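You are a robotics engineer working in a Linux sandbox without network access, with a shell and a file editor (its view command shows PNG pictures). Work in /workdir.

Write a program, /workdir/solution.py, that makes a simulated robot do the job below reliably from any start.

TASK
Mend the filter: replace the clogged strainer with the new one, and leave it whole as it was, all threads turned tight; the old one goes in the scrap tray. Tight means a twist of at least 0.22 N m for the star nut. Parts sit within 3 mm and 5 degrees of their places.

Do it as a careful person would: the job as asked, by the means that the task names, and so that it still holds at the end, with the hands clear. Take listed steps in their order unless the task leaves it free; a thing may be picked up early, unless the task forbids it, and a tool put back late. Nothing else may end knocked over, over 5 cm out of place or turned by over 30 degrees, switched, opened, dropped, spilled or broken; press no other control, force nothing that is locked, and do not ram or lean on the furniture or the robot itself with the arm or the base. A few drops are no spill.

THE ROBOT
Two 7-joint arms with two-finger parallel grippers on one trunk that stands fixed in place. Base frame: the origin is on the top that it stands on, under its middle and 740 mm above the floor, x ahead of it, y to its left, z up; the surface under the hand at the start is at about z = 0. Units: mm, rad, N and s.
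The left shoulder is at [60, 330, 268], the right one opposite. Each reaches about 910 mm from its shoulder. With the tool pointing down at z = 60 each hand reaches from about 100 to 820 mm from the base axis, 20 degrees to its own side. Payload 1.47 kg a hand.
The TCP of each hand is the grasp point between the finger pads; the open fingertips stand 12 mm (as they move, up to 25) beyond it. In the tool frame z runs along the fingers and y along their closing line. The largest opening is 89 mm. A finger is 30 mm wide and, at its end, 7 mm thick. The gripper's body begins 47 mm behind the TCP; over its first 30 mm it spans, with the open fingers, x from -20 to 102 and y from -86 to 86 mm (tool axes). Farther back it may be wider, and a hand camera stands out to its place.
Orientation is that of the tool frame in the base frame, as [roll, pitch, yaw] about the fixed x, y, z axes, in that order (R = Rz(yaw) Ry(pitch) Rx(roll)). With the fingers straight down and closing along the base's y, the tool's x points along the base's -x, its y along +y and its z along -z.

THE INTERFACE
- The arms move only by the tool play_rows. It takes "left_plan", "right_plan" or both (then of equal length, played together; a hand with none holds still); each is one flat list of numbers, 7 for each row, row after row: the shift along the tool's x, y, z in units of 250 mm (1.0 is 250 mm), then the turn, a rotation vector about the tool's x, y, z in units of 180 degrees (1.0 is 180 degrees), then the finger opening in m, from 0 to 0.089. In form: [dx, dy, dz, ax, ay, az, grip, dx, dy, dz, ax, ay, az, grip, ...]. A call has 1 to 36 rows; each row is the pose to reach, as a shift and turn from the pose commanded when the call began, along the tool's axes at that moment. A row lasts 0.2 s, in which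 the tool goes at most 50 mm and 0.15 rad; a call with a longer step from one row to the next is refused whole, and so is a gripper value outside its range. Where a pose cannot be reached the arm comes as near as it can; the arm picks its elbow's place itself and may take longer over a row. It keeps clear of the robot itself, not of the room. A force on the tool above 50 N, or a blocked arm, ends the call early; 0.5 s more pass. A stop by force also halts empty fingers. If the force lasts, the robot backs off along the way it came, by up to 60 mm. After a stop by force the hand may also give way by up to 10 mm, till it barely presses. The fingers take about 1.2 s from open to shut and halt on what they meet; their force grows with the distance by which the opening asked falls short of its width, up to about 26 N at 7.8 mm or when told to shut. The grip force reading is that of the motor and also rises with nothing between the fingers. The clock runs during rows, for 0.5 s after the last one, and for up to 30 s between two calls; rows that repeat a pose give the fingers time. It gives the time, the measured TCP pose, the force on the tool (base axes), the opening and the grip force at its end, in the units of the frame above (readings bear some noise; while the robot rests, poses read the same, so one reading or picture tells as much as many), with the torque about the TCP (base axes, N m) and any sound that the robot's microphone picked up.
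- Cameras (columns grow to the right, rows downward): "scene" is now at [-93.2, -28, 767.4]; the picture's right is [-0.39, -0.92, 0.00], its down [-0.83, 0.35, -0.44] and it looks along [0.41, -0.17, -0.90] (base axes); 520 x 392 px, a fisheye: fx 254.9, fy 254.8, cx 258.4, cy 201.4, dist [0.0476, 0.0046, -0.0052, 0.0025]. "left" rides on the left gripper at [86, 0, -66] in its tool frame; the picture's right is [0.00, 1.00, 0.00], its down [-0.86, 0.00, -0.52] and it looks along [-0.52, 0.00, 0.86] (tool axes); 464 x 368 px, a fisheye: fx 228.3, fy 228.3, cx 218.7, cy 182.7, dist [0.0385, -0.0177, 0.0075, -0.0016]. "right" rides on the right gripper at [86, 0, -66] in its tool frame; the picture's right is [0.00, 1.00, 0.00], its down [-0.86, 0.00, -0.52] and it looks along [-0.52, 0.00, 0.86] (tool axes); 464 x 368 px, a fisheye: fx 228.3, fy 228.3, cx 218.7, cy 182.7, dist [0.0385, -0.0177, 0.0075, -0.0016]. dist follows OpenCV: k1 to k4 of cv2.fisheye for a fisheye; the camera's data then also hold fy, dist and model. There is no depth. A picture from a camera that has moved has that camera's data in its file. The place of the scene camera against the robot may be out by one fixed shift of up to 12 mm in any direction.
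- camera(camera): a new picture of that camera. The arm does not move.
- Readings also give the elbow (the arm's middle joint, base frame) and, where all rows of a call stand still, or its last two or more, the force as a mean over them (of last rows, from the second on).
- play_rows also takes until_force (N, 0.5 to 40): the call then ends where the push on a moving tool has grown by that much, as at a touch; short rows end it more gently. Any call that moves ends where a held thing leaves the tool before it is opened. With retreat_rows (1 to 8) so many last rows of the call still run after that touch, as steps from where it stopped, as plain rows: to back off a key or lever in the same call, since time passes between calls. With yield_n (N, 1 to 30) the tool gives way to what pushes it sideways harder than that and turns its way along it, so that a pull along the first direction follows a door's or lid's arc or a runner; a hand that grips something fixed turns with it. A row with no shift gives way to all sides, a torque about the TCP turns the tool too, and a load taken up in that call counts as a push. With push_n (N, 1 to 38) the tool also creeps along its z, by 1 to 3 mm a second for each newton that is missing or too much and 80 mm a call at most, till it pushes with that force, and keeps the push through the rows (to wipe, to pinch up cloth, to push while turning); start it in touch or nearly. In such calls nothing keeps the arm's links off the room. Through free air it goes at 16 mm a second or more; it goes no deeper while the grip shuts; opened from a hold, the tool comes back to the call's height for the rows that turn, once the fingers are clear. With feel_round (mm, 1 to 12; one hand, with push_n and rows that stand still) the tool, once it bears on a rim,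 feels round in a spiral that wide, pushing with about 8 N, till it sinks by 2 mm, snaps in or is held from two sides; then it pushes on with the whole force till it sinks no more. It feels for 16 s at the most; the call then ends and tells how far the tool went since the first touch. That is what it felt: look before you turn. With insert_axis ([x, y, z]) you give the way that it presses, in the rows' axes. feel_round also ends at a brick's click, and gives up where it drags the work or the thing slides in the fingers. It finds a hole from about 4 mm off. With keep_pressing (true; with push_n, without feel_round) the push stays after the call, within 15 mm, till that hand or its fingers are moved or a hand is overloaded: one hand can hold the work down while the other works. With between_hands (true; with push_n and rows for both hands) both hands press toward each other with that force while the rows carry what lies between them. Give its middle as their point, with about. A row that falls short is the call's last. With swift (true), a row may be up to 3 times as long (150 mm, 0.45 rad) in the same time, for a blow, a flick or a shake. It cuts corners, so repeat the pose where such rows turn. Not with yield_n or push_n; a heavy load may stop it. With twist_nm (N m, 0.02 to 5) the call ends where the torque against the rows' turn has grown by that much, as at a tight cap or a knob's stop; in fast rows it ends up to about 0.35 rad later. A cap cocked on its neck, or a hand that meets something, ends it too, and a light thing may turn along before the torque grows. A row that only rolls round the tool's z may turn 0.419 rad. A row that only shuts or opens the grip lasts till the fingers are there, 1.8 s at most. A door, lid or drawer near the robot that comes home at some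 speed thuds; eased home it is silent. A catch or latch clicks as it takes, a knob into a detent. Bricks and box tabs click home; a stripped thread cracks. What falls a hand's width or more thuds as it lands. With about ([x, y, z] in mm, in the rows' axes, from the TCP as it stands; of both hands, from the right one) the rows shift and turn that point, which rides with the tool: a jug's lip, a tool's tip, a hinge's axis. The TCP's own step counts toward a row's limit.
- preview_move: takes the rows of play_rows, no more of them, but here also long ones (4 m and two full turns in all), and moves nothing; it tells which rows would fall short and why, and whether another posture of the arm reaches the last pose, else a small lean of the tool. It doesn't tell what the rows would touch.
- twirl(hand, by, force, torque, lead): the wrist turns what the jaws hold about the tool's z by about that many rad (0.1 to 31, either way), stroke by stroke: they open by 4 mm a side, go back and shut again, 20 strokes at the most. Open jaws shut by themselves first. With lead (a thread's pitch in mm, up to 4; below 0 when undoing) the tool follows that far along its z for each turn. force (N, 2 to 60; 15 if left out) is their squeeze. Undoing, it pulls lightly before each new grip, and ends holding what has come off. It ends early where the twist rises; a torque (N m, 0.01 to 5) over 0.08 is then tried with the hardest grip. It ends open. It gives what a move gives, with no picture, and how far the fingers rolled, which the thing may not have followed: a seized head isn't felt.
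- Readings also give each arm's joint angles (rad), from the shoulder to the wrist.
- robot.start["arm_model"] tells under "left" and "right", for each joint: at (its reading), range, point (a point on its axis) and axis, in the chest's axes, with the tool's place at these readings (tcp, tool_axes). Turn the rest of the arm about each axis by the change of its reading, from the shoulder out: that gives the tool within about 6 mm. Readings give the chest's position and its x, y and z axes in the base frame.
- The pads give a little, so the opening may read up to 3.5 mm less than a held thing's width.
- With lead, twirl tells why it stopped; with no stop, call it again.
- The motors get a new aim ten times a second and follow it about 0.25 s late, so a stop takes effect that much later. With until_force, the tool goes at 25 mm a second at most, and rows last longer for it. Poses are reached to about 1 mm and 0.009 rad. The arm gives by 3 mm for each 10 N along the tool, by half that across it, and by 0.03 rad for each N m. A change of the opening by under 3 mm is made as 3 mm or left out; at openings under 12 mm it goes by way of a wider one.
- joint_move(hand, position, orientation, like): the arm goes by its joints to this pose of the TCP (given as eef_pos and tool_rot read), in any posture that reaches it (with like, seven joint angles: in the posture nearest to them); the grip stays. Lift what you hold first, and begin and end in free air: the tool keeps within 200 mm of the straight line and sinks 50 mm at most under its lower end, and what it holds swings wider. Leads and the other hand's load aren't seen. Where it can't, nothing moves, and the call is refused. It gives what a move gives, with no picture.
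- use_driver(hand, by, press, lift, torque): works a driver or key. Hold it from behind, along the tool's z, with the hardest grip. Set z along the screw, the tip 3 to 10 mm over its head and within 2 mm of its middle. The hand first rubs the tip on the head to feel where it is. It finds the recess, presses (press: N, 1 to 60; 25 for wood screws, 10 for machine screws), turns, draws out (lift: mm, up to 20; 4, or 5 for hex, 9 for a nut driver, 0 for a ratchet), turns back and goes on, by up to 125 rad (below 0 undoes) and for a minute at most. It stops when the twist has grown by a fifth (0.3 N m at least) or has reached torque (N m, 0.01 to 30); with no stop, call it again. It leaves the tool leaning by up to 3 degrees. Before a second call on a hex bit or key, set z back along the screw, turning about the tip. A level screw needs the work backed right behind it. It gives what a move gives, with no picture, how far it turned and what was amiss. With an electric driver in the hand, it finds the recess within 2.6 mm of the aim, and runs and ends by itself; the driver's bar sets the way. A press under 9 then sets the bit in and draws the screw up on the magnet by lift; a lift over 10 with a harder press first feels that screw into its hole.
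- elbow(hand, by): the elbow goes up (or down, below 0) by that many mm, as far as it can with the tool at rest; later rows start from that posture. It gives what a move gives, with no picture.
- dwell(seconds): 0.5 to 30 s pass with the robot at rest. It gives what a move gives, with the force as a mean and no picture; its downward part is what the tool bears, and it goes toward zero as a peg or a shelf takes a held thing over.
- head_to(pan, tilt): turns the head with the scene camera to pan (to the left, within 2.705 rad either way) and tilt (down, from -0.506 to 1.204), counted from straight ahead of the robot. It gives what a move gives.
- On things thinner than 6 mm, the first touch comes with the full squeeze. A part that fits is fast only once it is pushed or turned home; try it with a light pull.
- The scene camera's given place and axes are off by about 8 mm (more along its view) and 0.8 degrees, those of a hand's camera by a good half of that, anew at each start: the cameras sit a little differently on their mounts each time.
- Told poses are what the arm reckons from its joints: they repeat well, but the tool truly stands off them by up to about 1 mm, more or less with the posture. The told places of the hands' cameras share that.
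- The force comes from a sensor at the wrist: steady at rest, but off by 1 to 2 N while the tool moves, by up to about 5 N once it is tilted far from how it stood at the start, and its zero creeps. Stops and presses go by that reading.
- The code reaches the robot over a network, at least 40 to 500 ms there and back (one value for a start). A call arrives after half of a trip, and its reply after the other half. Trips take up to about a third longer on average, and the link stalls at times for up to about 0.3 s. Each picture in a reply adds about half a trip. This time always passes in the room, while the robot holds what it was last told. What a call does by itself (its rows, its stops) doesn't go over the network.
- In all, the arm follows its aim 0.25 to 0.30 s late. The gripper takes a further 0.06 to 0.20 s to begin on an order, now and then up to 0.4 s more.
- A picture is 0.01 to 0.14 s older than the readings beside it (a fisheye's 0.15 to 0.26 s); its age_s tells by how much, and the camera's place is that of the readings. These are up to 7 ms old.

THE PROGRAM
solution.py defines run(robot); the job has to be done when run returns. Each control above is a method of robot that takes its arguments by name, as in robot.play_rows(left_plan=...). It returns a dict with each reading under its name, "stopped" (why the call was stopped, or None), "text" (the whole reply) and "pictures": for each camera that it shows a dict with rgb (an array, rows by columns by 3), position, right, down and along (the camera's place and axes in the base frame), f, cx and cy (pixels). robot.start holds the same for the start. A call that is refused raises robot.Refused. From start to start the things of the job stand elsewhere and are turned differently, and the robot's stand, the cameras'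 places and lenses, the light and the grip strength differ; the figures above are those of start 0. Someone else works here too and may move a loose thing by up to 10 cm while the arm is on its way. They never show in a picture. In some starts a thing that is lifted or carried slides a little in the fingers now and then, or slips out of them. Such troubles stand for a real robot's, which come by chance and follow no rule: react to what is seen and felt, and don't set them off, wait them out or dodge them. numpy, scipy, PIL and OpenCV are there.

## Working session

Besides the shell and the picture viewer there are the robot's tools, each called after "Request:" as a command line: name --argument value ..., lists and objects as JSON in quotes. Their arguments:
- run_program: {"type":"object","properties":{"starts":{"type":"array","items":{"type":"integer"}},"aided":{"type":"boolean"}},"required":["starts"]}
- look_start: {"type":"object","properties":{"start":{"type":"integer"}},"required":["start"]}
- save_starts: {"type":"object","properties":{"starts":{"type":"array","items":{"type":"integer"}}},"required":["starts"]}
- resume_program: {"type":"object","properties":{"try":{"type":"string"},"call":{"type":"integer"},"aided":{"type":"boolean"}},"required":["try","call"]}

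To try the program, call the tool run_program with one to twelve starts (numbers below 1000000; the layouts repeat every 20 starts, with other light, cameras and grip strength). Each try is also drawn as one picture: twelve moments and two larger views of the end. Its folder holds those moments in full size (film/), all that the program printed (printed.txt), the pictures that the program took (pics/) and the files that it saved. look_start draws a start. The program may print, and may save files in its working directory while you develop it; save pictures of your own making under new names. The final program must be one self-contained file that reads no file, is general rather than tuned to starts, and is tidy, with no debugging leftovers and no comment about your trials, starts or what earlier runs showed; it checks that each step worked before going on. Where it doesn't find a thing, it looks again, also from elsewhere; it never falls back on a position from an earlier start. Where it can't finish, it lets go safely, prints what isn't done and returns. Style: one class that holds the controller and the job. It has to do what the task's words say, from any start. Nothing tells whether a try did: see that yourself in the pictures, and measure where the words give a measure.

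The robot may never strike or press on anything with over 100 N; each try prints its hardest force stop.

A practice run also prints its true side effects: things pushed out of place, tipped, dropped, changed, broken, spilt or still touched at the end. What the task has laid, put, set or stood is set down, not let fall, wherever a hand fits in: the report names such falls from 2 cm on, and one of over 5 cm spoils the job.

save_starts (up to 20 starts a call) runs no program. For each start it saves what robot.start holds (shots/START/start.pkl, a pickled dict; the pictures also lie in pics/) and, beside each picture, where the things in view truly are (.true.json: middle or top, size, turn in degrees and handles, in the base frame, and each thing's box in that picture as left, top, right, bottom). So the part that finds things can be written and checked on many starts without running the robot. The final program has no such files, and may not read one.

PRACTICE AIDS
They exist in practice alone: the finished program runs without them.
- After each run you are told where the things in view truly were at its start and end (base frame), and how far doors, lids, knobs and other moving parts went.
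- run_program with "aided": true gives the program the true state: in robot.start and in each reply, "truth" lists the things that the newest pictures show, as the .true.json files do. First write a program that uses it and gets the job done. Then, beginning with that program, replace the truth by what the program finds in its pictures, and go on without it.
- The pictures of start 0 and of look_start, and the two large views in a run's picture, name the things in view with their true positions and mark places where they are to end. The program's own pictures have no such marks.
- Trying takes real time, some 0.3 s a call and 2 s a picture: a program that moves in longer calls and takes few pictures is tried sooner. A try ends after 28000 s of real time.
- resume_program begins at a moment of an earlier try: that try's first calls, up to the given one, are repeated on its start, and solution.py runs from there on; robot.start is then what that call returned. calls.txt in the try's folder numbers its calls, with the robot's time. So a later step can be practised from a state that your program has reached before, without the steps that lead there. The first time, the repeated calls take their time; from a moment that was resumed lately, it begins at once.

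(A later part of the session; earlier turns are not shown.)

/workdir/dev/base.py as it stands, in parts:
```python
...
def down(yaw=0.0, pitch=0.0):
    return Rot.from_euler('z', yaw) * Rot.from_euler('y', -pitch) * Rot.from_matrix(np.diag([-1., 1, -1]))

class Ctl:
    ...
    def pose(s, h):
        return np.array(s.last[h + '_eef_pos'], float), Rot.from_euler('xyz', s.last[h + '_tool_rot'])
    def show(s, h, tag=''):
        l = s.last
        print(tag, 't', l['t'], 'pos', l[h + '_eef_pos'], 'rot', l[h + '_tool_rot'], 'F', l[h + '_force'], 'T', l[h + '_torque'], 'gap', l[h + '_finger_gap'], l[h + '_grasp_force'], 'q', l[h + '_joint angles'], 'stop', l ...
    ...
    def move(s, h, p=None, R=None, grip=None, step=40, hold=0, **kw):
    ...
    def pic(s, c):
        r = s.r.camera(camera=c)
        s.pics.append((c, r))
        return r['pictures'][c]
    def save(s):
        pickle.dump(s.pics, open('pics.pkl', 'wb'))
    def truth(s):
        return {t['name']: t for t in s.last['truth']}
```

```bash
cd /workdir; head -c 3500 runs/003_start0/printed.txt; ls runs/003_start0 runs/003_start0/pics; cat runs/003_start0/calls.txt | cut -c1-200 | head; cat > dev/mont.py <<'EOF'
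import sys,cv2,numpy as np,glob
def mont(files,out,cols=3,scale=1.0,rot=False):
    ims=[]
    for f in files:
        im=cv2.imread(f)
        if rot: im=im[::-1,::-1].copy()
        im=cv2.resize(im,None,fx=scale,fy=scale,interpolation=cv2.INTER_CUBIC)
        cv2.putText(im,f.split('/')[-1][:-4],(5,15),0,0.5,(0,255,255),1)
        ims.append(im)
    H=max(i.shape[0] for i in ims);W=max(i.shape[1] for i in ims)
    ims=[cv2.copyMakeBorder(i,0,H-i.shape[0],0,W-i.shape[1],0) for i in ims]
    while len(ims)%cols: ims.append(ims[0]*0)
    cv2.imwrite(out,np.vstack([np.hstack(ims[r:r+cols]) for r in range(0,len(ims),cols)]))
if __name__=='__main__':
    mont(sys.argv[5:],sys.argv[1],int(sys.argv[2]),float(sys.argv[3]),sys.argv[4]=='r')
EOF
```

```text
[{'name': 'strainer', 'centre': [101.0, 130.0, 36.0], 'size': [38.0, 38.0, 72.0], 'yaw': -90.0, 'tilt': 0, 'foot_top_z': [0.0, 72.0]}, {'name': 'filter dome', 'centre': [240.0, 50.0, 85.0], 'size': [56.0, 56.0, 90.0], 'yaw': -90.0, 'tilt': 0, 'foot_top_z': [40.0, 130.0]}, {'name': 'star nut', 'centre': [240.0, 50.0, 139.0], 'size': [40.0, 40.0, 18.0], 'yaw': -90.0, 'tilt': 0, 'foot_top_z': [130.0, 148.0]}, {'name': 'clogged strainer', 'centre': [240.0, 50.0, 76.0], 'size': [38.0, 38.0, 72.0], 'yaw': -90.0, 'tilt': 0, 'foot_top_z': [40.0, 112.0]}, {'name': 'scrap', 'top': [270.0, -310.0, 4.0], 'size': [124.0, 144.0], 'yaw': -90.0}, {'name': 'leaflet', 'centre': [512.0, 32.0, 133.0], 'size': [420.0, 193.0, 265.0], 'yaw': -89.0, 'tilt': 0, 'foot_top_z': [0.0, 265.0]}, {'name': 'scrap tray', 'centre': [270.0, -310.0, 18.0], 'size': [130.0, 150.0, 35.0], 'yaw': -90.0, 'tilt': 0, 'foot_top_z': [0.0, 35.0]}]
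 t 2.4 pos [350.0, -349.6, 379.9] rot [-3.14, 0.003, -3.14] F [-0.1, -0.2, 0.1] T [0.02, -0.02, 0.0] gap 88.8 0.1 q [0.831, -0.777, -0.529, 2.129, -0.368, 1.703, -2.759] stop None
t: 2.4
left_eef_pos: [360.4, 153.6, 394.6]
left_tool_rot: [-3.141, 0.0, -3.141]
left_force: [0.1, -0.1, -0.1]
left_torque: [0.01, 0.02, 0.0]
left_finger_gap: 88.8
left_grasp_force: 0.0
left_joint angles: [1.094, -0.459, -0.407, 1.958, -0.178, 1.609, -2.423]
left_elbow: [38.9, 417.1, 552.0]
right_eef_pos: [350.0, -349.6, 379.9]
right_tool_rot: [-3.14, 0.003, -3.14]
right_force: [-0.1, -0.2, 0.1]
right_torque: [0.02, -0.02, 0.0]
right_finger_gap: 88.8
right_grasp_force: 0.1
right_joint angles: [0.831, -0.777, -0.529, 2.129, -0.368, 1.703, -2.759]
right_elbow: [-36.7, -475.8, 508.9]
right joints allow a turn about the tool's z of: [6.283, -1.396]
chest position: [0.0, -0.1, 267.9]
chest axes: [[1.0, 0.0, 0.0], [0.0, 1.0, 0.0], [0.0, 0.0, 1.0]]
head pan, tilt: [-0.398, 1.11] ['stopped', 'text', 't', 'left_eef_pos', 'left_tool_rot', 'left_force', 'left_torque', 'left_finger_gap', 'left_grasp_force', 'left_joint angles', 'left_elbow', 'right_eef_pos', 'right_tool_rot', 'right_force', 'right_torque', 'right_finger_gap', 'right_grasp_force', 'right_joint angles', 'right_elbow', "right joints allow a turn about the tool's z of", 'chest position', 'chest axes', 'head pan, tilt', 'truth', 'pictures'] []
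 t 4.7 pos [400.3, 160.4, 169.6] rot [-3.142, 0.35, 3.14] F [0.4, 0.8, 0.7] T [-0.12, 0.09, -0.06] gap 88.8 0.0 q [0.906, -0.44, -0.398, 2.705, -0.607, 0.618, -2.166] stop None
 t 6.5 pos [470.0, 160.1, 260.1] rot [-3.142, 0.35, 3.14] F [0.0, 0.5, 0.5] T [-0.09, 0.02, -0.05] gap 88.8 0.0 q [0.962, -0.363, -0.469, 2.37, -0.449, 0.829, -2.388] stop None
 t 8.7 pos [400.1, 32.4, 169.2] rot [-3.142, 0.35, 3.14] F [0.3, 0.8, 1.2] T [-0.12, 0.1, -0.06] gap 88.8 0.1 q [1.051, -0.124, -0.253, 2.435, -0.485, 0.634, -1.981] stop None
 t 10.4 pos [469.9, 32.1, 259.6] rot [-3.142, 0.35, 3.14] F [0.5, 0.3, 0.6] T [-0.05, 0.09, -0.04] gap 88.8 0.0 q [1.018, -0.086, -0.302, 2.131, -0.339, 0.85, -2.236] stop None
 t 12.6 pos [399.6, -90.2, 169.7] rot [-3.142, 0.352, 3.14] F [0.7, 0.5, 1.0] T [-0.07, 0.15, -0.04] gap 88.8 0.0 q [1.208, 0.18, -0.239, 2.075, -0.377, 0.726, -1.906] stop None
 t 14.4 pos [469.4, -89.9, 259.9] rot [-3.142, 0.35, 3.14] F [0.7, 0.4, 0.9] T [-0.07, 0.14, -0.04] gap 88.8 0.1 q [1.105, 0.213, -0.241, 1.775, -0.269, 0.946, -2.135] stop None
 t 18.2 pos [239.7, 50.5, 229.3] rot [3.142, 0.002, 3.138] F [0.0, 0.2, -0.1] T [-0.03, -0.01, 0.0] gap 88.8 0.0 q [1.15, -0.478, runs/003_start0:
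calls.txt
film
film.png
pics
pics.pkl
printed.txt
solution.py

runs/003_start0/pics:
000_left.json
000_left.png
000_right.json
000_right.png
000_scene.json
000_scene.png
003_left.json
003_left.png
006_left.json
006_left.png
008_left.json
008_left.png
010_left.json
010_left.png
013_left.json
013_left.png
015_left.json
015_left.png
019_left.json
019_left.png
021_left.json
021_left.png
023_left.json
023_left.png
025_left.json
025_left.png
028_left.json
028_left.png
030_left.json
030_left.png
032_left.json
032_left.png
035_left.json
035_left.png
1 2.4 s play_rows
2 4.7 s play_rows
3 4.8 s camera
4 6.5 s play_rows
5 6.5 s camera
6 8.7 s play_rows
7 8.8 s camera
8 10.4 s play_rows
9 10.5 s camera
10 12.6 s play_rows
```

```bash
cd /workdir; python3 dev/mont.py my/m1.png 3 1.3 r runs/003_start0/pics/0{03,06,08,10,13,15}_left.png; python3 dev/mont.py my/m2.png 3 1.3 r runs/003_start0/pics/0{19,21,23,25,30,32}_left.png
```

```text
(no output)
```

View /workdir/my/m1.png

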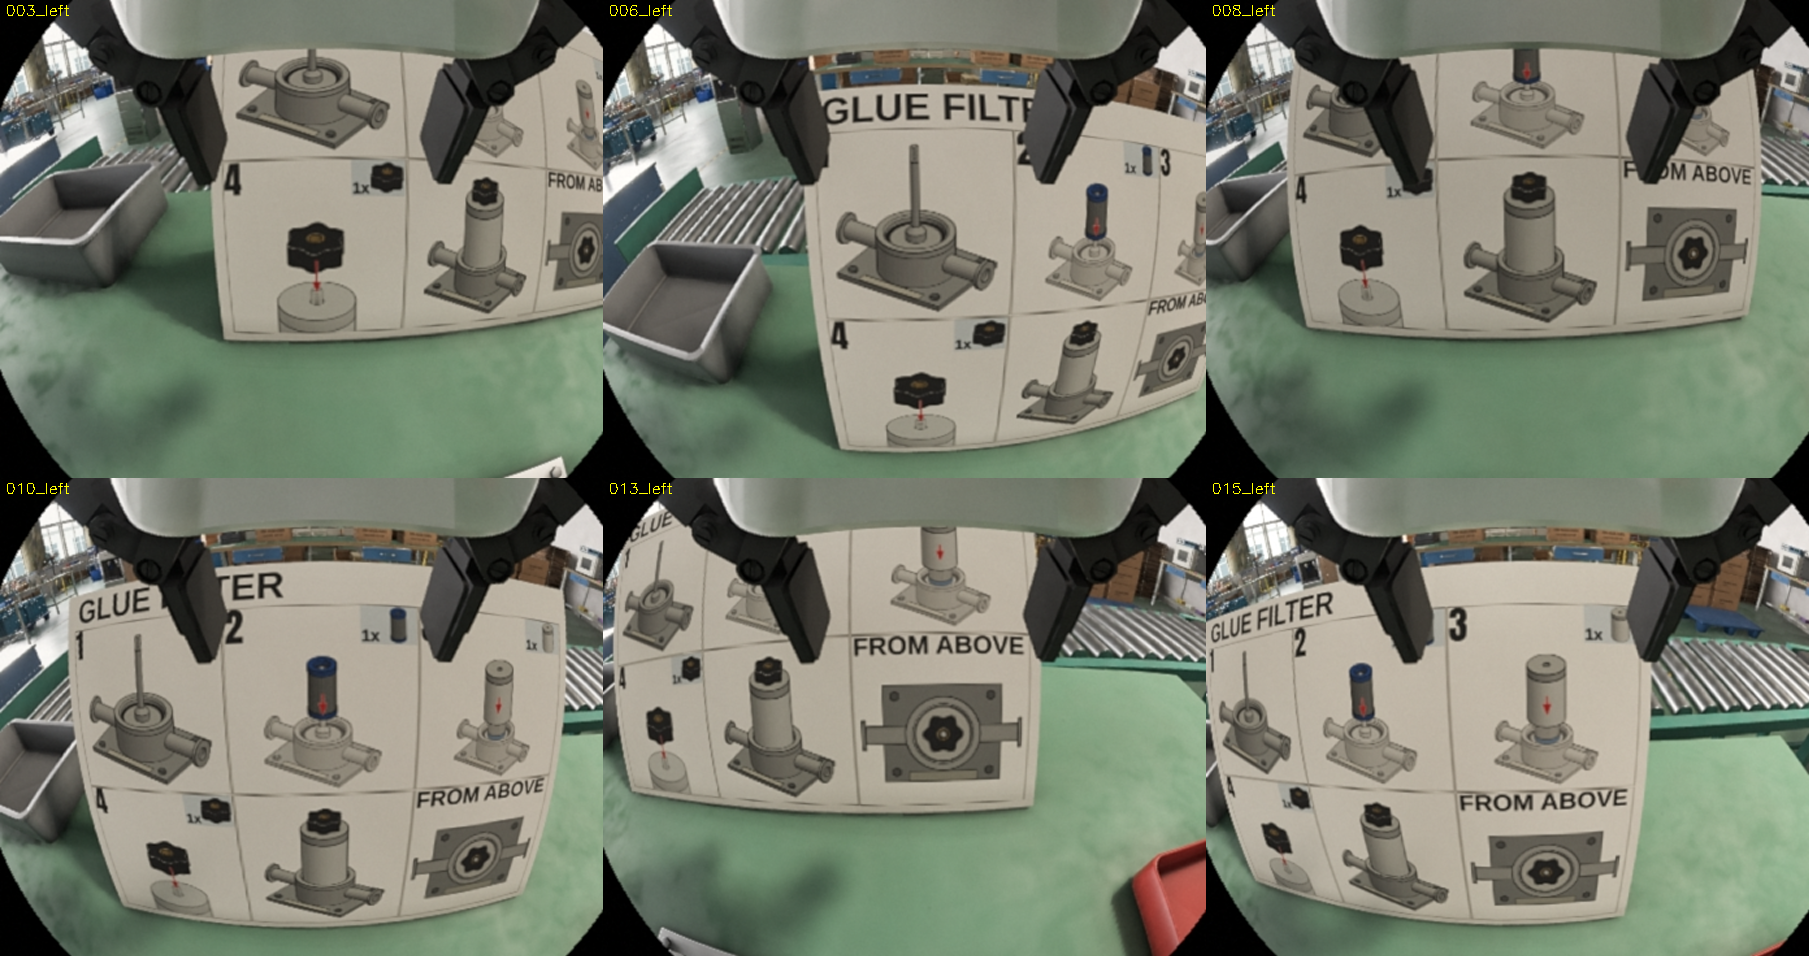

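View /workdir/my/m2.png

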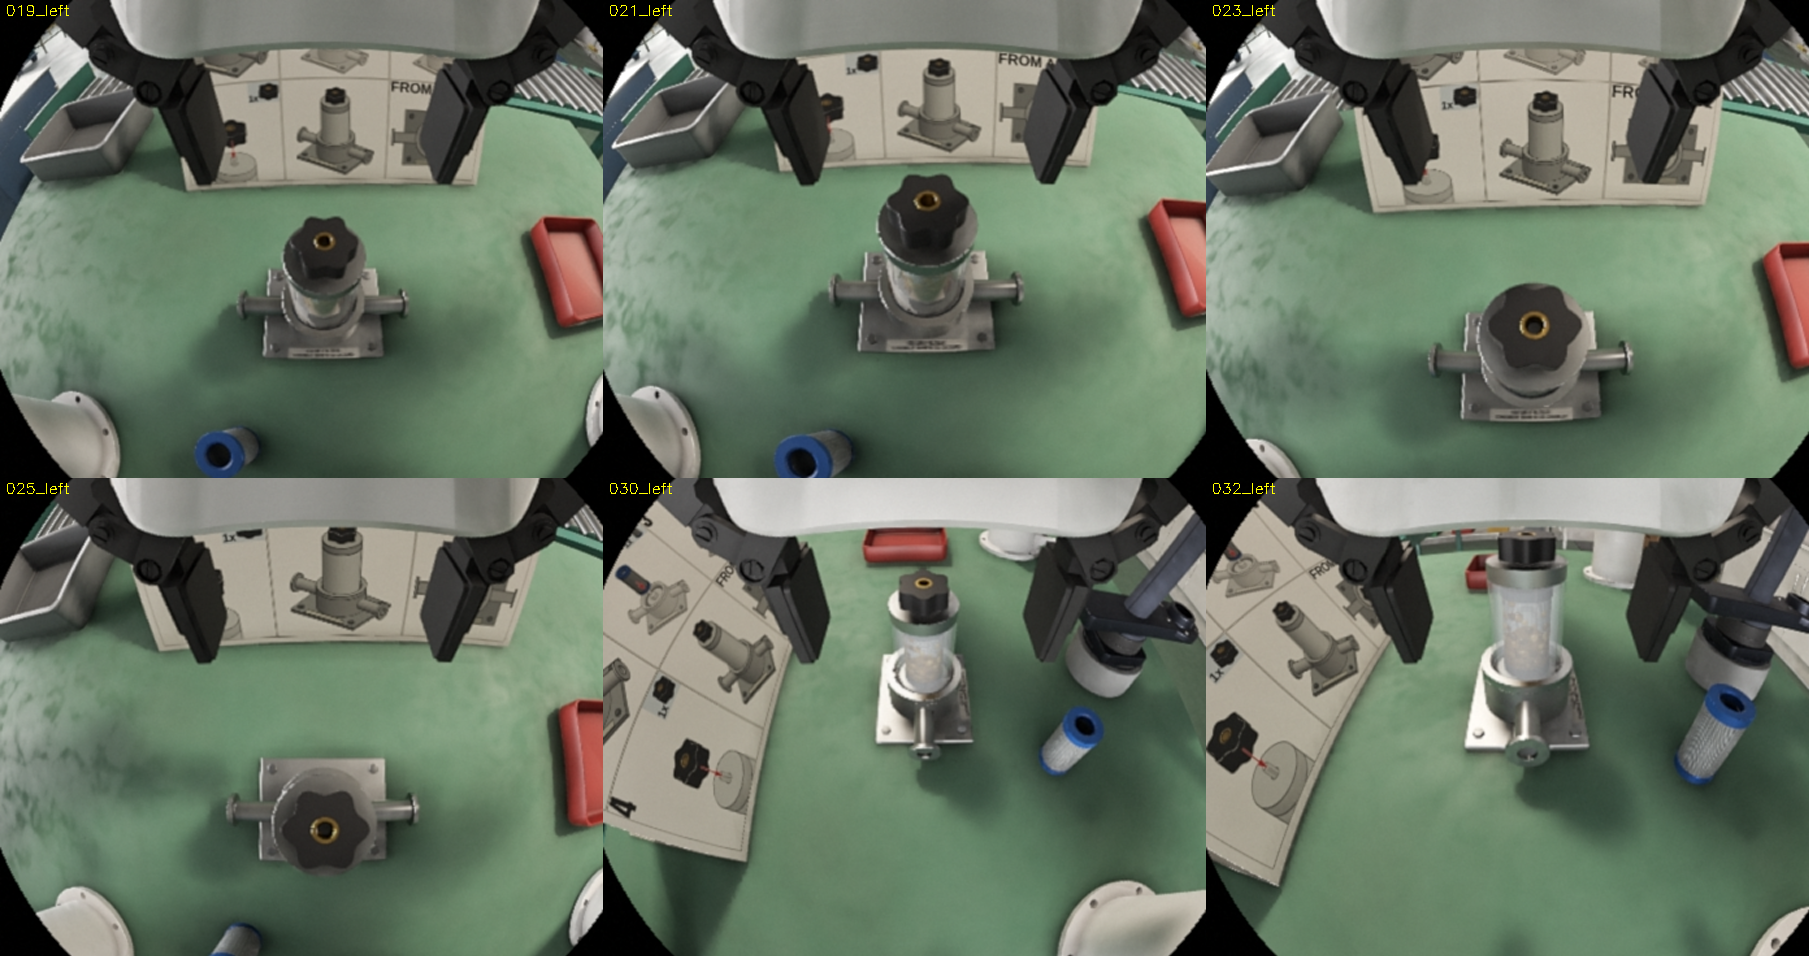

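```bash
cd /workdir; python3 -c "
import cv2,numpy as np
def c(n,x0,y0,x1,y1,s):
    im=cv2.imread(f'runs/003_start0/pics/{n}_left.png')[::-1,::-1]
    return cv2.resize(im[y0:y1,x0:x1],None,fx=s,fy=s,interpolation=cv2.INTER_CUBIC)
a=c('023',160,200,340,340,5); b=c('032',190,30,370,250,4)
a=cv2.copyMakeBorder(a,0,880-700,0,0,0)
cv2.imwrite('my/z.png',np.hstack([a,b]))
"
```

```text
(no output)
```

View /workdir/my/z.png

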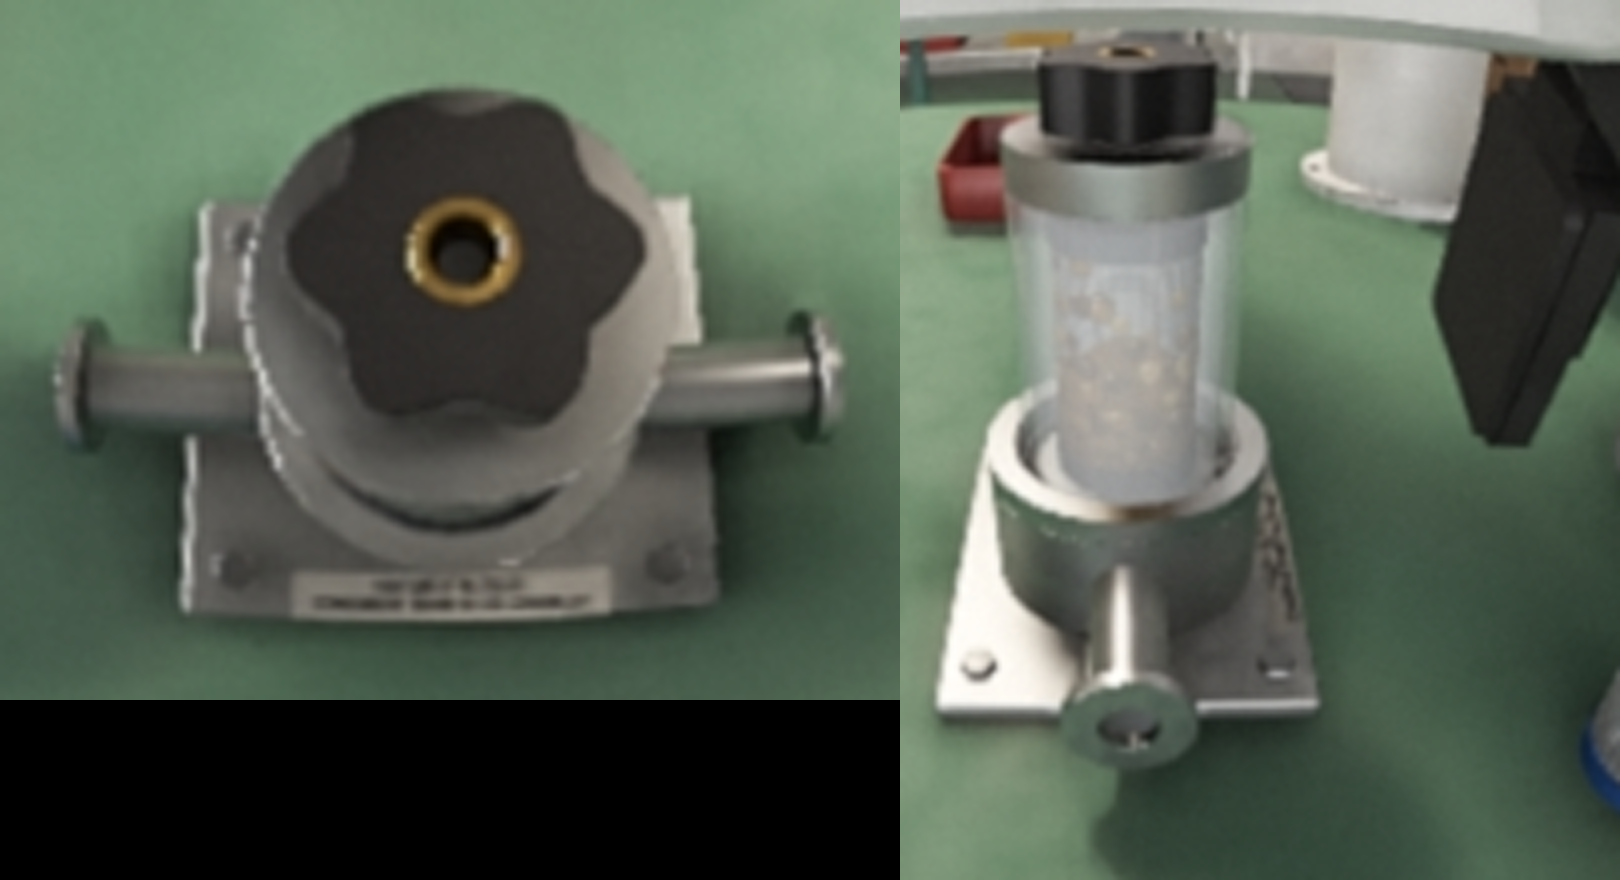

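```bash
cd /workdir; cat > dev/e2.py <<'EOF'
def run(robot):
    c = Ctl(robot)
    h = 'left'
    c.move('right', [350, -350, 380])
    c.move(h, [300, 250, 250], down(0))
    c.move(h, [300, 250, 40], down(0))
    for g in (89, 70, 56, 46, 38, 20, 0):
        c.move(h, [300, 250, 32], grip=g, hold=6); c.show(h, 'g%d' % g); c.pic(h)
        c.move(h, [300, 250, 5], step=1, until_force=3); c.show(h, 'touch')
        c.move(h, [300, 250, 32])
    c.move(h, [300, 250, 250], grip=89)
    c.move(h, [200, -20, 250], down(0.9))
    c.move(h, [160, -10, 240], down(1.57)); c.show(h)
    c.move(h, [135, 10, 200], down(1.57), grip=0); c.show(h)
    c.move(h, [135, 60, 110], down(1.57), hold=2); c.show(h); c.pic(h)
    c.move(h, [135, 10, 250], down(1.57)); c.show(h)
    c.move(h, [240, 50, 220], down(0), grip=60); c.show(h)
    c.move(h, [240, 50, 156], hold=2); c.show(h); c.pic(h)
    c.move(h, grip=0, hold=2); c.show(h); c.pic(h)
    for i in range(1):
        c.last = robot.twirl(hand=h, by=-31, force=30, lead=-1.25)
        print(c.last['text']); print(c.last['truth']); c.cmd[h] = c.pose(h); c.pic(h)
    c.save()
EOF
cat dev/base.py dev/e2.py > solution.py
```

```text
(no output)
```

Request:
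run_program --starts '[0]' --aided true

```text
start 0: the program ran to its end; ended at 140 s after 45 calls; force stops 0; side effects: none; picture: runs/004_start0/film.png
truly, at the start (base frame, mm): strainer middle [101.0, 130.0, 36.0], turned -90.0 degrees; filter dome middle [240.0, 50.0, 85.0], turned -90.0 degrees; star nut middle [240.0, 50.0, 139.0], turned -90.0 degrees; clogged strainer middle [240.0, 50.0, 76.0], turned -90.0 degrees; scrap top [270.0, -310.0, 4.0], turned -90.0 degrees; leaflet middle [512.0, 32.0, 133.0], turned -89.0 degrees; scrap tray middle [270.0, -310.0, 18.0], turned -90.0 degrees
truly, at the end (base frame, mm): strainer middle [101.0, 130.0, 36.0], turned -90.0 degrees; filter dome middle [240.0, 50.0, 85.0], turned -90.0 degrees; star nut middle [240.0, 50.0, 143.0], turned -140.0 degrees; clogged strainer middle [240.0, 50.0, 76.0], turned -90.0 degrees; scrap top [270.0, -310.0, 4.0], turned -90.0 degrees; leaflet middle [512.0, 32.0, 133.0], turned -89.0 degrees; scrap tray middle [270.0, -310.0, 18.0], turned -90.0 degrees
342, 2.854, 0.229, 0.773, -0.44] stop None
 t 64.1 pos [134.6, 9.9, 249.9] rot [-3.14, 0.0, -1.569] F [-0.2, 0.4, 0.1] T [-0.06, -0.05, -0.01] gap 0.0 21.3 q [0.962, -0.529, 0.323, 2.442, 0.171, 1.211, -0.386] stop None
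 t 67.1 pos [240.2, 49.2, 219.1] rot [3.14, -0.002, 3.14] F [-0.3, 0.2, -0.1] T [-0.04, -0.05, 0.0] gap 59.5 0.1 q [1.143, -0.459, -0.129, 2.503, -0.063, 1.1, -2.087] stop None
 t 68.5 pos [239.4, 49.9, 155.8] rot [3.14, -0.002, -3.14] F [-0.2, 0.5, 0.4] T [-0.07, -0.05, 0.01] gap 59.5 0.0 q [1.138, -0.372, -0.134, 2.627, -0.063, 0.887, -2.087] stop None
 t 70.5 pos [239.3, 49.9, 155.9] rot [3.14, -0.002, -3.14] F [1.4, -1.9, 0.4] T [0.27, -0.04, -0.09] gap 40.0 25.9 q [1.138, -0.372, -0.134, 2.627, -0.063, 0.887, -2.087] stop None
t: 139.6
left_eef_pos: [240.1, 49.9, 160.3]
left_tool_rot: [-3.136, 0.009, 2.273]
left_force: [-0.1, 0.1, -0.1]
left_mean force: [-0.24, 0.06, -0.1]
left_torque: [-0.02, -0.04, 0.0]
left_finger_gap: 60.0
left_grasp_force: 0.0
left_joint angles: [0.094, -0.588, 0.866, 2.602, 0.531, 1.007, 2.84]
left_elbow: [-77.9, 303.1, 531.0]
right_eef_pos: [350.1, -349.1, 380.7]
right_tool_rot: [-3.14, 0.002, -3.14]
right_force: [0.0, 0.1, 0.1]
right_mean force: [-0.02, 0.2, -0.02]
right_torque: [-0.02, 0.01, 0.0]
right_finger_gap: 88.8
right_grasp_force: 0.0
right_joint angles: [0.831, -0.775, -0.529, 2.128, -0.367, 1.705, -2.759]
right_elbow: [-36.9, -475.0, 509.0]
chest position: [0.0, -0.1, 267.9]
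chest axes: [[1.0, 0.0, 0.0], [0.0, 1.0, 0.0], [0.0, 0.0, 1.0]]
head pan, tilt: [-0.398, 1.11]
fingers rolled: -17.977
strokes: 6
[{'name': 'strainer', 'centre': [101.0, 130.0, 36.0], 'size': [38.0, 38.0, 72.0], 'yaw': -90.0, 'tilt': 0, 'foot_top_z': [0.0, 72.0]}, {'name': 'filter dome', 'centre': [240.0, 50.0, 85.0], 'size': [56.0, 56.0, 90.0], 'yaw': -90.0, 'tilt': 0, 'foot_top_z': [40.0, 130.0]}, {'name': 'star nut', 'centre': [240.0, 50.0, 143.0], 'size': [40.0, 40.0, 18.0], 'yaw': -140.0, 'tilt': 0, 'foot_top_z': [134.0, 152.0]}, {'name': 'clogged strainer', 'centre': [240.0, 50.0, 76.0], 'size': [38.0, 38.0, 72.0], 'yaw': -90.0, 'tilt': 0, 'foot_top_z': [40.0, 112.0]}, {'name': 'scrap', 'top': [270.0, -310.0, 4.0], 'size': [124.0, 144.0], 'yaw': -90.0}, {'name': 'leaflet', 'centre': [512.0, 32.0, 133.0], 'size': [420.0, 193.0, 265.0], 'yaw': -89.0, 'tilt': 0, 'foot_top_z': [0.0, 265.0]}, {'name': 'scrap tray', 'centre': [270.0, -310.0, 18.0], 'size': [130.0, 150.0, 35.0], 'yaw': -90.0, 'tilt': 0, 'foot_top_z': [0.0, 35.0]}]
```

```bash
cd /workdir; head -22 runs/004_start0/printed.txt | cut -c1-220; ls runs/004_start0/pics/*.png; tail -8 runs/004_start0/calls.txt; python3 dev/mont.py my/m1.png 3 1.3 r $(ls runs/004_start0/pics/*_left.png | tail -6)
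```

```text
g89 t 7.9 pos [299.9, 251.4, 32.2] rot [3.142, 0.0, 3.141] F [0.0, -0.1, 0.0] T [0.02, 0.0, 0.0] gap 88.8 0.1 q [0.939, -0.342, -0.791, 2.988, -0.565, 0.461, -2.447] stop None
touch t 13.1 pos [300.4, 250.7, 12.2] rot [3.142, 0.0, 3.141] F [-0.1, -0.2, 0.7] T [0.01, -0.02, 0.0] gap 88.8 0.1 q [1.007, -0.206, -0.845, 2.993, -0.503, 0.325, -2.487] stop stopped in row 22 (left hand): the force on
g70 t 16.4 pos [299.8, 249.7, 32.4] rot [3.142, 0.002, 3.141] F [0.2, 0.4, 0.0] T [-0.05, 0.02, 0.0] gap 70.0 0.1 q [0.941, -0.342, -0.785, 2.99, -0.562, 0.461, -2.442] stop None
touch t 20.4 pos [299.9, 249.7, 18.8] rot [3.142, 0.0, 3.141] F [0.1, 0.0, 0.9] T [0.03, 0.04, 0.01] gap 70.0 0.1 q [0.981, -0.251, -0.82, 2.991, -0.529, 0.37, -2.466] stop stopped in row 16 (left hand): the force on the
g56 t 23.7 pos [300.0, 250.0, 31.9] rot [3.142, 0.002, 3.141] F [-0.1, 0.3, -0.3] T [-0.04, -0.03, 0.0] gap 56.0 0.1 q [0.941, -0.337, -0.787, 2.988, -0.56, 0.456, -2.445] stop None
touch t 27.0 pos [299.9, 250.6, 22.0] rot [3.142, 0.002, 3.141] F [0.3, 0.1, 0.3] T [-0.02, 0.03, 0.0] gap 56.0 0.0 q [0.967, -0.274, -0.812, 2.991, -0.541, 0.391, -2.461] stop stopped in row 12 (left hand): the force on
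g46 t 30.0 pos [299.7, 250.2, 31.8] rot [3.142, 0.002, 3.141] F [0.0, 0.5, -0.2] T [-0.08, -0.02, 0.0] gap 46.0 0.1 q [0.939, -0.339, -0.784, 2.99, -0.562, 0.457, -2.443] stop None
touch t 32.9 pos [300.3, 249.9, 23.4] rot [3.142, 0.002, 3.141] F [0.1, -0.2, 0.7] T [0.01, -0.01, 0.0] gap 46.0 0.0 q [0.963, -0.283, -0.805, 2.991, -0.543, 0.4, -2.457] stop stopped in row 11 (left hand): the force on 
g38 t 36.3 pos [299.8, 249.9, 32.5] rot [3.142, 0.002, 3.141] F [-0.2, 0.2, -0.3] T [-0.03, -0.04, 0.0] gap 38.0 0.0 q [0.937, -0.342, -0.78, 2.99, -0.562, 0.459, -2.443] stop None
touch t 39.1 pos [300.1, 249.5, 24.4] rot [3.142, 0.002, 3.141] F [-0.3, 0.4, 1.0] T [-0.03, -0.03, 0.0] gap 38.0 0.1 q [0.96, -0.288, -0.801, 2.991, -0.545, 0.405, -2.454] stop stopped in row 10 (left hand): the force o
g20 t 42.4 pos [299.6, 249.8, 31.8] rot [3.142, 0.002, 3.141] F [-0.1, 0.4, 0.4] T [-0.06, -0.02, -0.01] gap 20.0 0.0 q [0.937, -0.339, -0.78, 2.99, -0.56, 0.456, -2.443] stop None
touch t 45.0 pos [299.7, 249.7, 25.2] rot [3.142, 0.002, 3.141] F [0.0, 0.0, 0.0] T [-0.01, -0.03, 0.0] gap 20.0 0.0 q [0.955, -0.295, -0.796, 2.991, -0.548, 0.412, -2.452] stop stopped in row 9 (left hand): the force on
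g0 t 48.2 pos [299.7, 251.0, 32.3] rot [-3.141, 0.002, -3.141] F [-0.1, 0.1, 0.0] T [-0.01, -0.03, 0.0] gap 0.0 21.1 q [0.932, -0.34, -0.782, 2.991, -0.564, 0.457, -2.447] stop None
touch t 51.1 pos [300.2, 250.7, 24.4] rot [-3.141, 0.002, -3.141] F [-0.3, 0.6, 0.4] T [-0.09, -0.05, -0.01] gap 0.0 21.1 q [0.955, -0.29, -0.799, 2.991, -0.546, 0.407, -2.457] stop stopped in row 10 (left hand): the for
 t 59.1 pos [160.4, -10.3, 239.8] rot [3.14, 0.002, -1.571] F [0.0, 0.5, 0.3] T [-0.07, -0.01, 0.0] gap 88.8 0.1 q [0.906, -0.421, 0.335, 2.393, 0.148, 1.155, -0.417] stop None
 t 60.9 pos [134.5, 10.0, 200.0] rot [-3.14, 0.002, -1.571] F [0.0, 0.4, -0.1] T [-0.07, -0.01, 0.01] gap 11.2 1.3 q [0.972, -0.483, 0.342, 2.557, 0.18, 1.052, -0.382] stop None
 t 62.5 pos [134.8, 59.8, 109.8] rot [-3.14, 0.002, -1.571] F [-0.1, 0.0, 0.1] T [-0.01, -0.03, 0.0] gap 0.0 21.6 q [0.991, -0.496, 0.342, 2.854, 0.229, 0.773, -0.44] stop None
 t 64.1 pos [134.6, 9.9, 249.9] rot [-3.14, 0.0, -1.569] F [-0.2, 0.4, 0.1] T [-0.06, -0.05, -0.01] gap 0.0 21.3 q [0.962, -0.529, 0.323, 2.442, 0.171, 1.211, -0.386] stop None
 t 67.1 pos [240.2, 49.2, 219.1] rot [3.14, -0.002, 3.14] F [-0.3, 0.2, -0.1] T [-0.04, -0.05, 0.0] gap 59.5 0.1 q [1.143, -0.459, -0.129, 2.503, -0.063, 1.1, -2.087] stop None
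 t 68.5 pos [239.4, 49.9, 155.8] rot [3.14, -0.002, -3.14] F [-0.2, 0.5, 0.4] T [-0.07, -0.05, 0.01] gap 59.5 0.0 q [1.138, -0.372, -0.134, 2.627, -0.063, 0.887, -2.087] stop None
 t 70.5 pos [239.3, 49.9, 155.9] rot [3.14, -0.002, -3.14] F [1.4, -1.9, 0.4] T [0.27, -0.04, -0.09] gap 40.0 25.9 q [1.138, -0.372, -0.134, 2.627, -0.063, 0.887, -2.087] stop None
t: 139.6
runs/004_start0/pics/000_left.png
runs/004_start0/pics/000_right.png
runs/004_start0/pics/000_scene.png
runs/004_start0/pics/006_left.png
runs/004_start0/pics/011_left.png
runs/004_start0/pics/016_left.png
runs/004_start0/pics/021_left.png
runs/004_start0/pics/026_left.png
runs/004_start0/pics/031_left.png
runs/004_start0/pics/036_left.png
runs/004_start0/pics/047_left.png
runs/004_start0/pics/052_left.png
runs/004_start0/pics/054_left.png
runs/004_start0/pics/057_left.png
38 64.1 s play_rows
39 67.1 s play_rows
40 68.5 s play_rows
41 68.7 s camera
42 70.5 s play_rows
43 70.6 s camera
44 139.6 s twirl
45 139.7 s camera
```

View /workdir/my/m1.png

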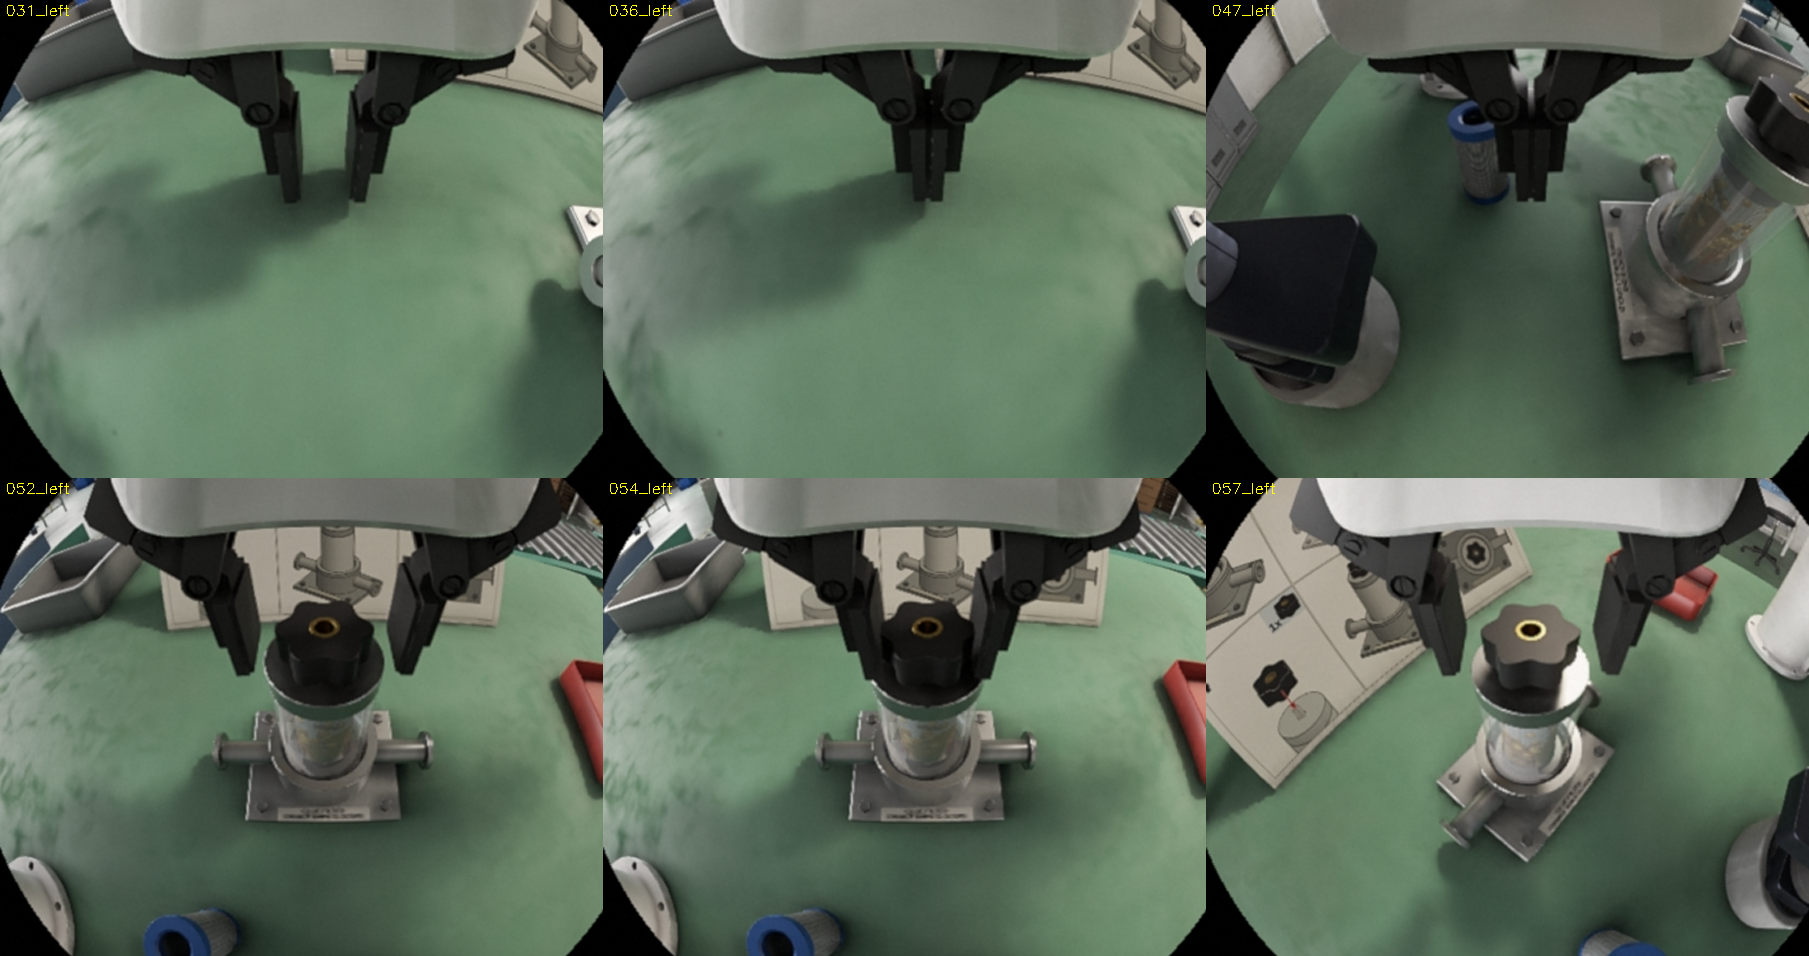

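```bash
cd /workdir; cat > dev/e3.py <<'EOF'
def tr(c, *names):
    t = c.truth()
    print('   truth', [(n, t[n]['centre'], t[n]['yaw'], t[n]['tilt']) for n in names if n in t])
def run(robot):
    c = Ctl(robot)
    h = 'left'
    c.grip[h] = 60
    for i in range(3):
        c.last = robot.twirl(hand=h, by=-31, force=30, lead=-1.5)
        c.show(h, 'twirl'); print(c.last['text'].split('head pan')[1]); gap = c.last['left_finger_gap']; c.cmd[h] = c.pose(h); c.pic(h); tr(c, 'star nut')
        if gap < 42: break
    c.grip[h] = 0
    p = c.cmd[h][0]
    c.move(h, p + [0, 0, 20], hold=2); c.show(h); c.pic(h); tr(c, 'star nut')
    c.move(h, p + [0, 0, 60], hold=2); c.show(h); c.pic(h); tr(c, 'star nut')
    c.save()
EOF
cat dev/base.py dev/e3.py > solution.py
```

```text
(no output)
```

Request:
resume_program --try "runs/004_start0" --call 45 --aided true

```text
start 0: the program ran to its end; ended at 255 s after 8 calls; force stops 0; side effects: wj filter nut is still touched; picture: runs/005_start0/film.png
truly, at the start (base frame, mm): strainer middle [101.0, 130.0, 36.0], turned -90.0 degrees; filter dome middle [240.0, 50.0, 85.0], turned -90.0 degrees; star nut middle [240.0, 50.0, 139.0], turned -90.0 degrees; clogged strainer middle [240.0, 50.0, 76.0], turned -90.0 degrees; scrap top [270.0, -310.0, 4.0], turned -90.0 degrees; leaflet middle [512.0, 32.0, 133.0], turned -89.0 degrees; scrap tray middle [270.0, -310.0, 18.0], turned -90.0 degrees
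truly, at the end (base frame, mm): strainer middle [101.0, 130.0, 36.0], turned -90.0 degrees; filter dome middle [240.0, 50.0, 85.0], turned -90.0 degrees; star nut middle [240.0, 50.0, 212.0], turned 60.0 degrees; clogged strainer middle [240.0, 50.0, 76.0], turned -90.0 degrees; scrap top [270.0, -310.0, 4.0], turned -90.0 degrees; leaflet middle [512.0, 32.0, 133.0], turned -89.0 degrees; scrap tray middle [270.0, -310.0, 18.0], turned -90.0 degrees
twirl t 204.8 pos [239.8, 50.0, 163.9] rot [3.142, 0.009, 2.625] F [-0.3, 0.6, 0.2] T [-0.08, -0.06, 0.0] gap 60.0 0.0 q [-0.093, -0.749, 1.014, 2.574, 0.693, 1.124, 3.06] stop None
, tilt: [-0.398, 1.11]
fingers rolled: -12.915
strokes: 5
   truth [('star nut', [240.0, 50.0, 145.0], -120.0, 0)]
twirl t 252.1 pos [239.6, 49.8, 170.8] rot [3.135, 0.005, 2.629] F [-0.2, 0.3, -0.4] T [-0.03, -0.06, 0.01] gap 40.0 26.0 q [-0.164, -0.836, 1.047, 2.55, 0.749, 1.208, 3.009] stop it has come off its thread and is still held
, tilt: [-0.398, 1.11]
fingers rolled: -9.425
strokes: 4
stopped: it has come off its thread and is still held
   truth [('star nut', [240.0, 50.0, 151.0], 60.0, 1)]
 t 253.5 pos [239.2, 49.6, 190.7] rot [3.135, 0.005, 2.629] F [-0.4, 0.1, 0.1] T [0.01, -0.08, 0.0] gap 40.0 25.8 q [-0.204, -0.908, 1.025, 2.508, 0.763, 1.309, 2.976] stop None
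   truth [('star nut', [240.0, 50.0, 171.0], 60.0, 1)]
 t 254.9 pos [239.2, 50.4, 230.9] rot [3.135, 0.005, 2.629] F [-0.4, -0.1, 0.1] T [0.03, -0.08, -0.01] gap 40.0 26.3 q [-0.246, -0.967, 0.955, 2.423, 0.737, 1.45, 2.953] stop None
   truth [('star nut', [240.0, 50.0, 212.0], 60.0, 1)]
```

```bash
cd /workdir; cat runs/005_start0/calls.txt | tail; python3 dev/mont.py my/m1.png 2 2 r $(ls runs/005_start0/pics/*_left.png | tail -4)
```

```text
44 139.6 s twirl
45 139.7 s camera
46 204.8 s twirl
47 204.9 s camera
48 252.1 s twirl
49 252.2 s camera
50 253.5 s play_rows
51 253.6 s camera
52 254.9 s play_rows
53 254.9 s camera
```

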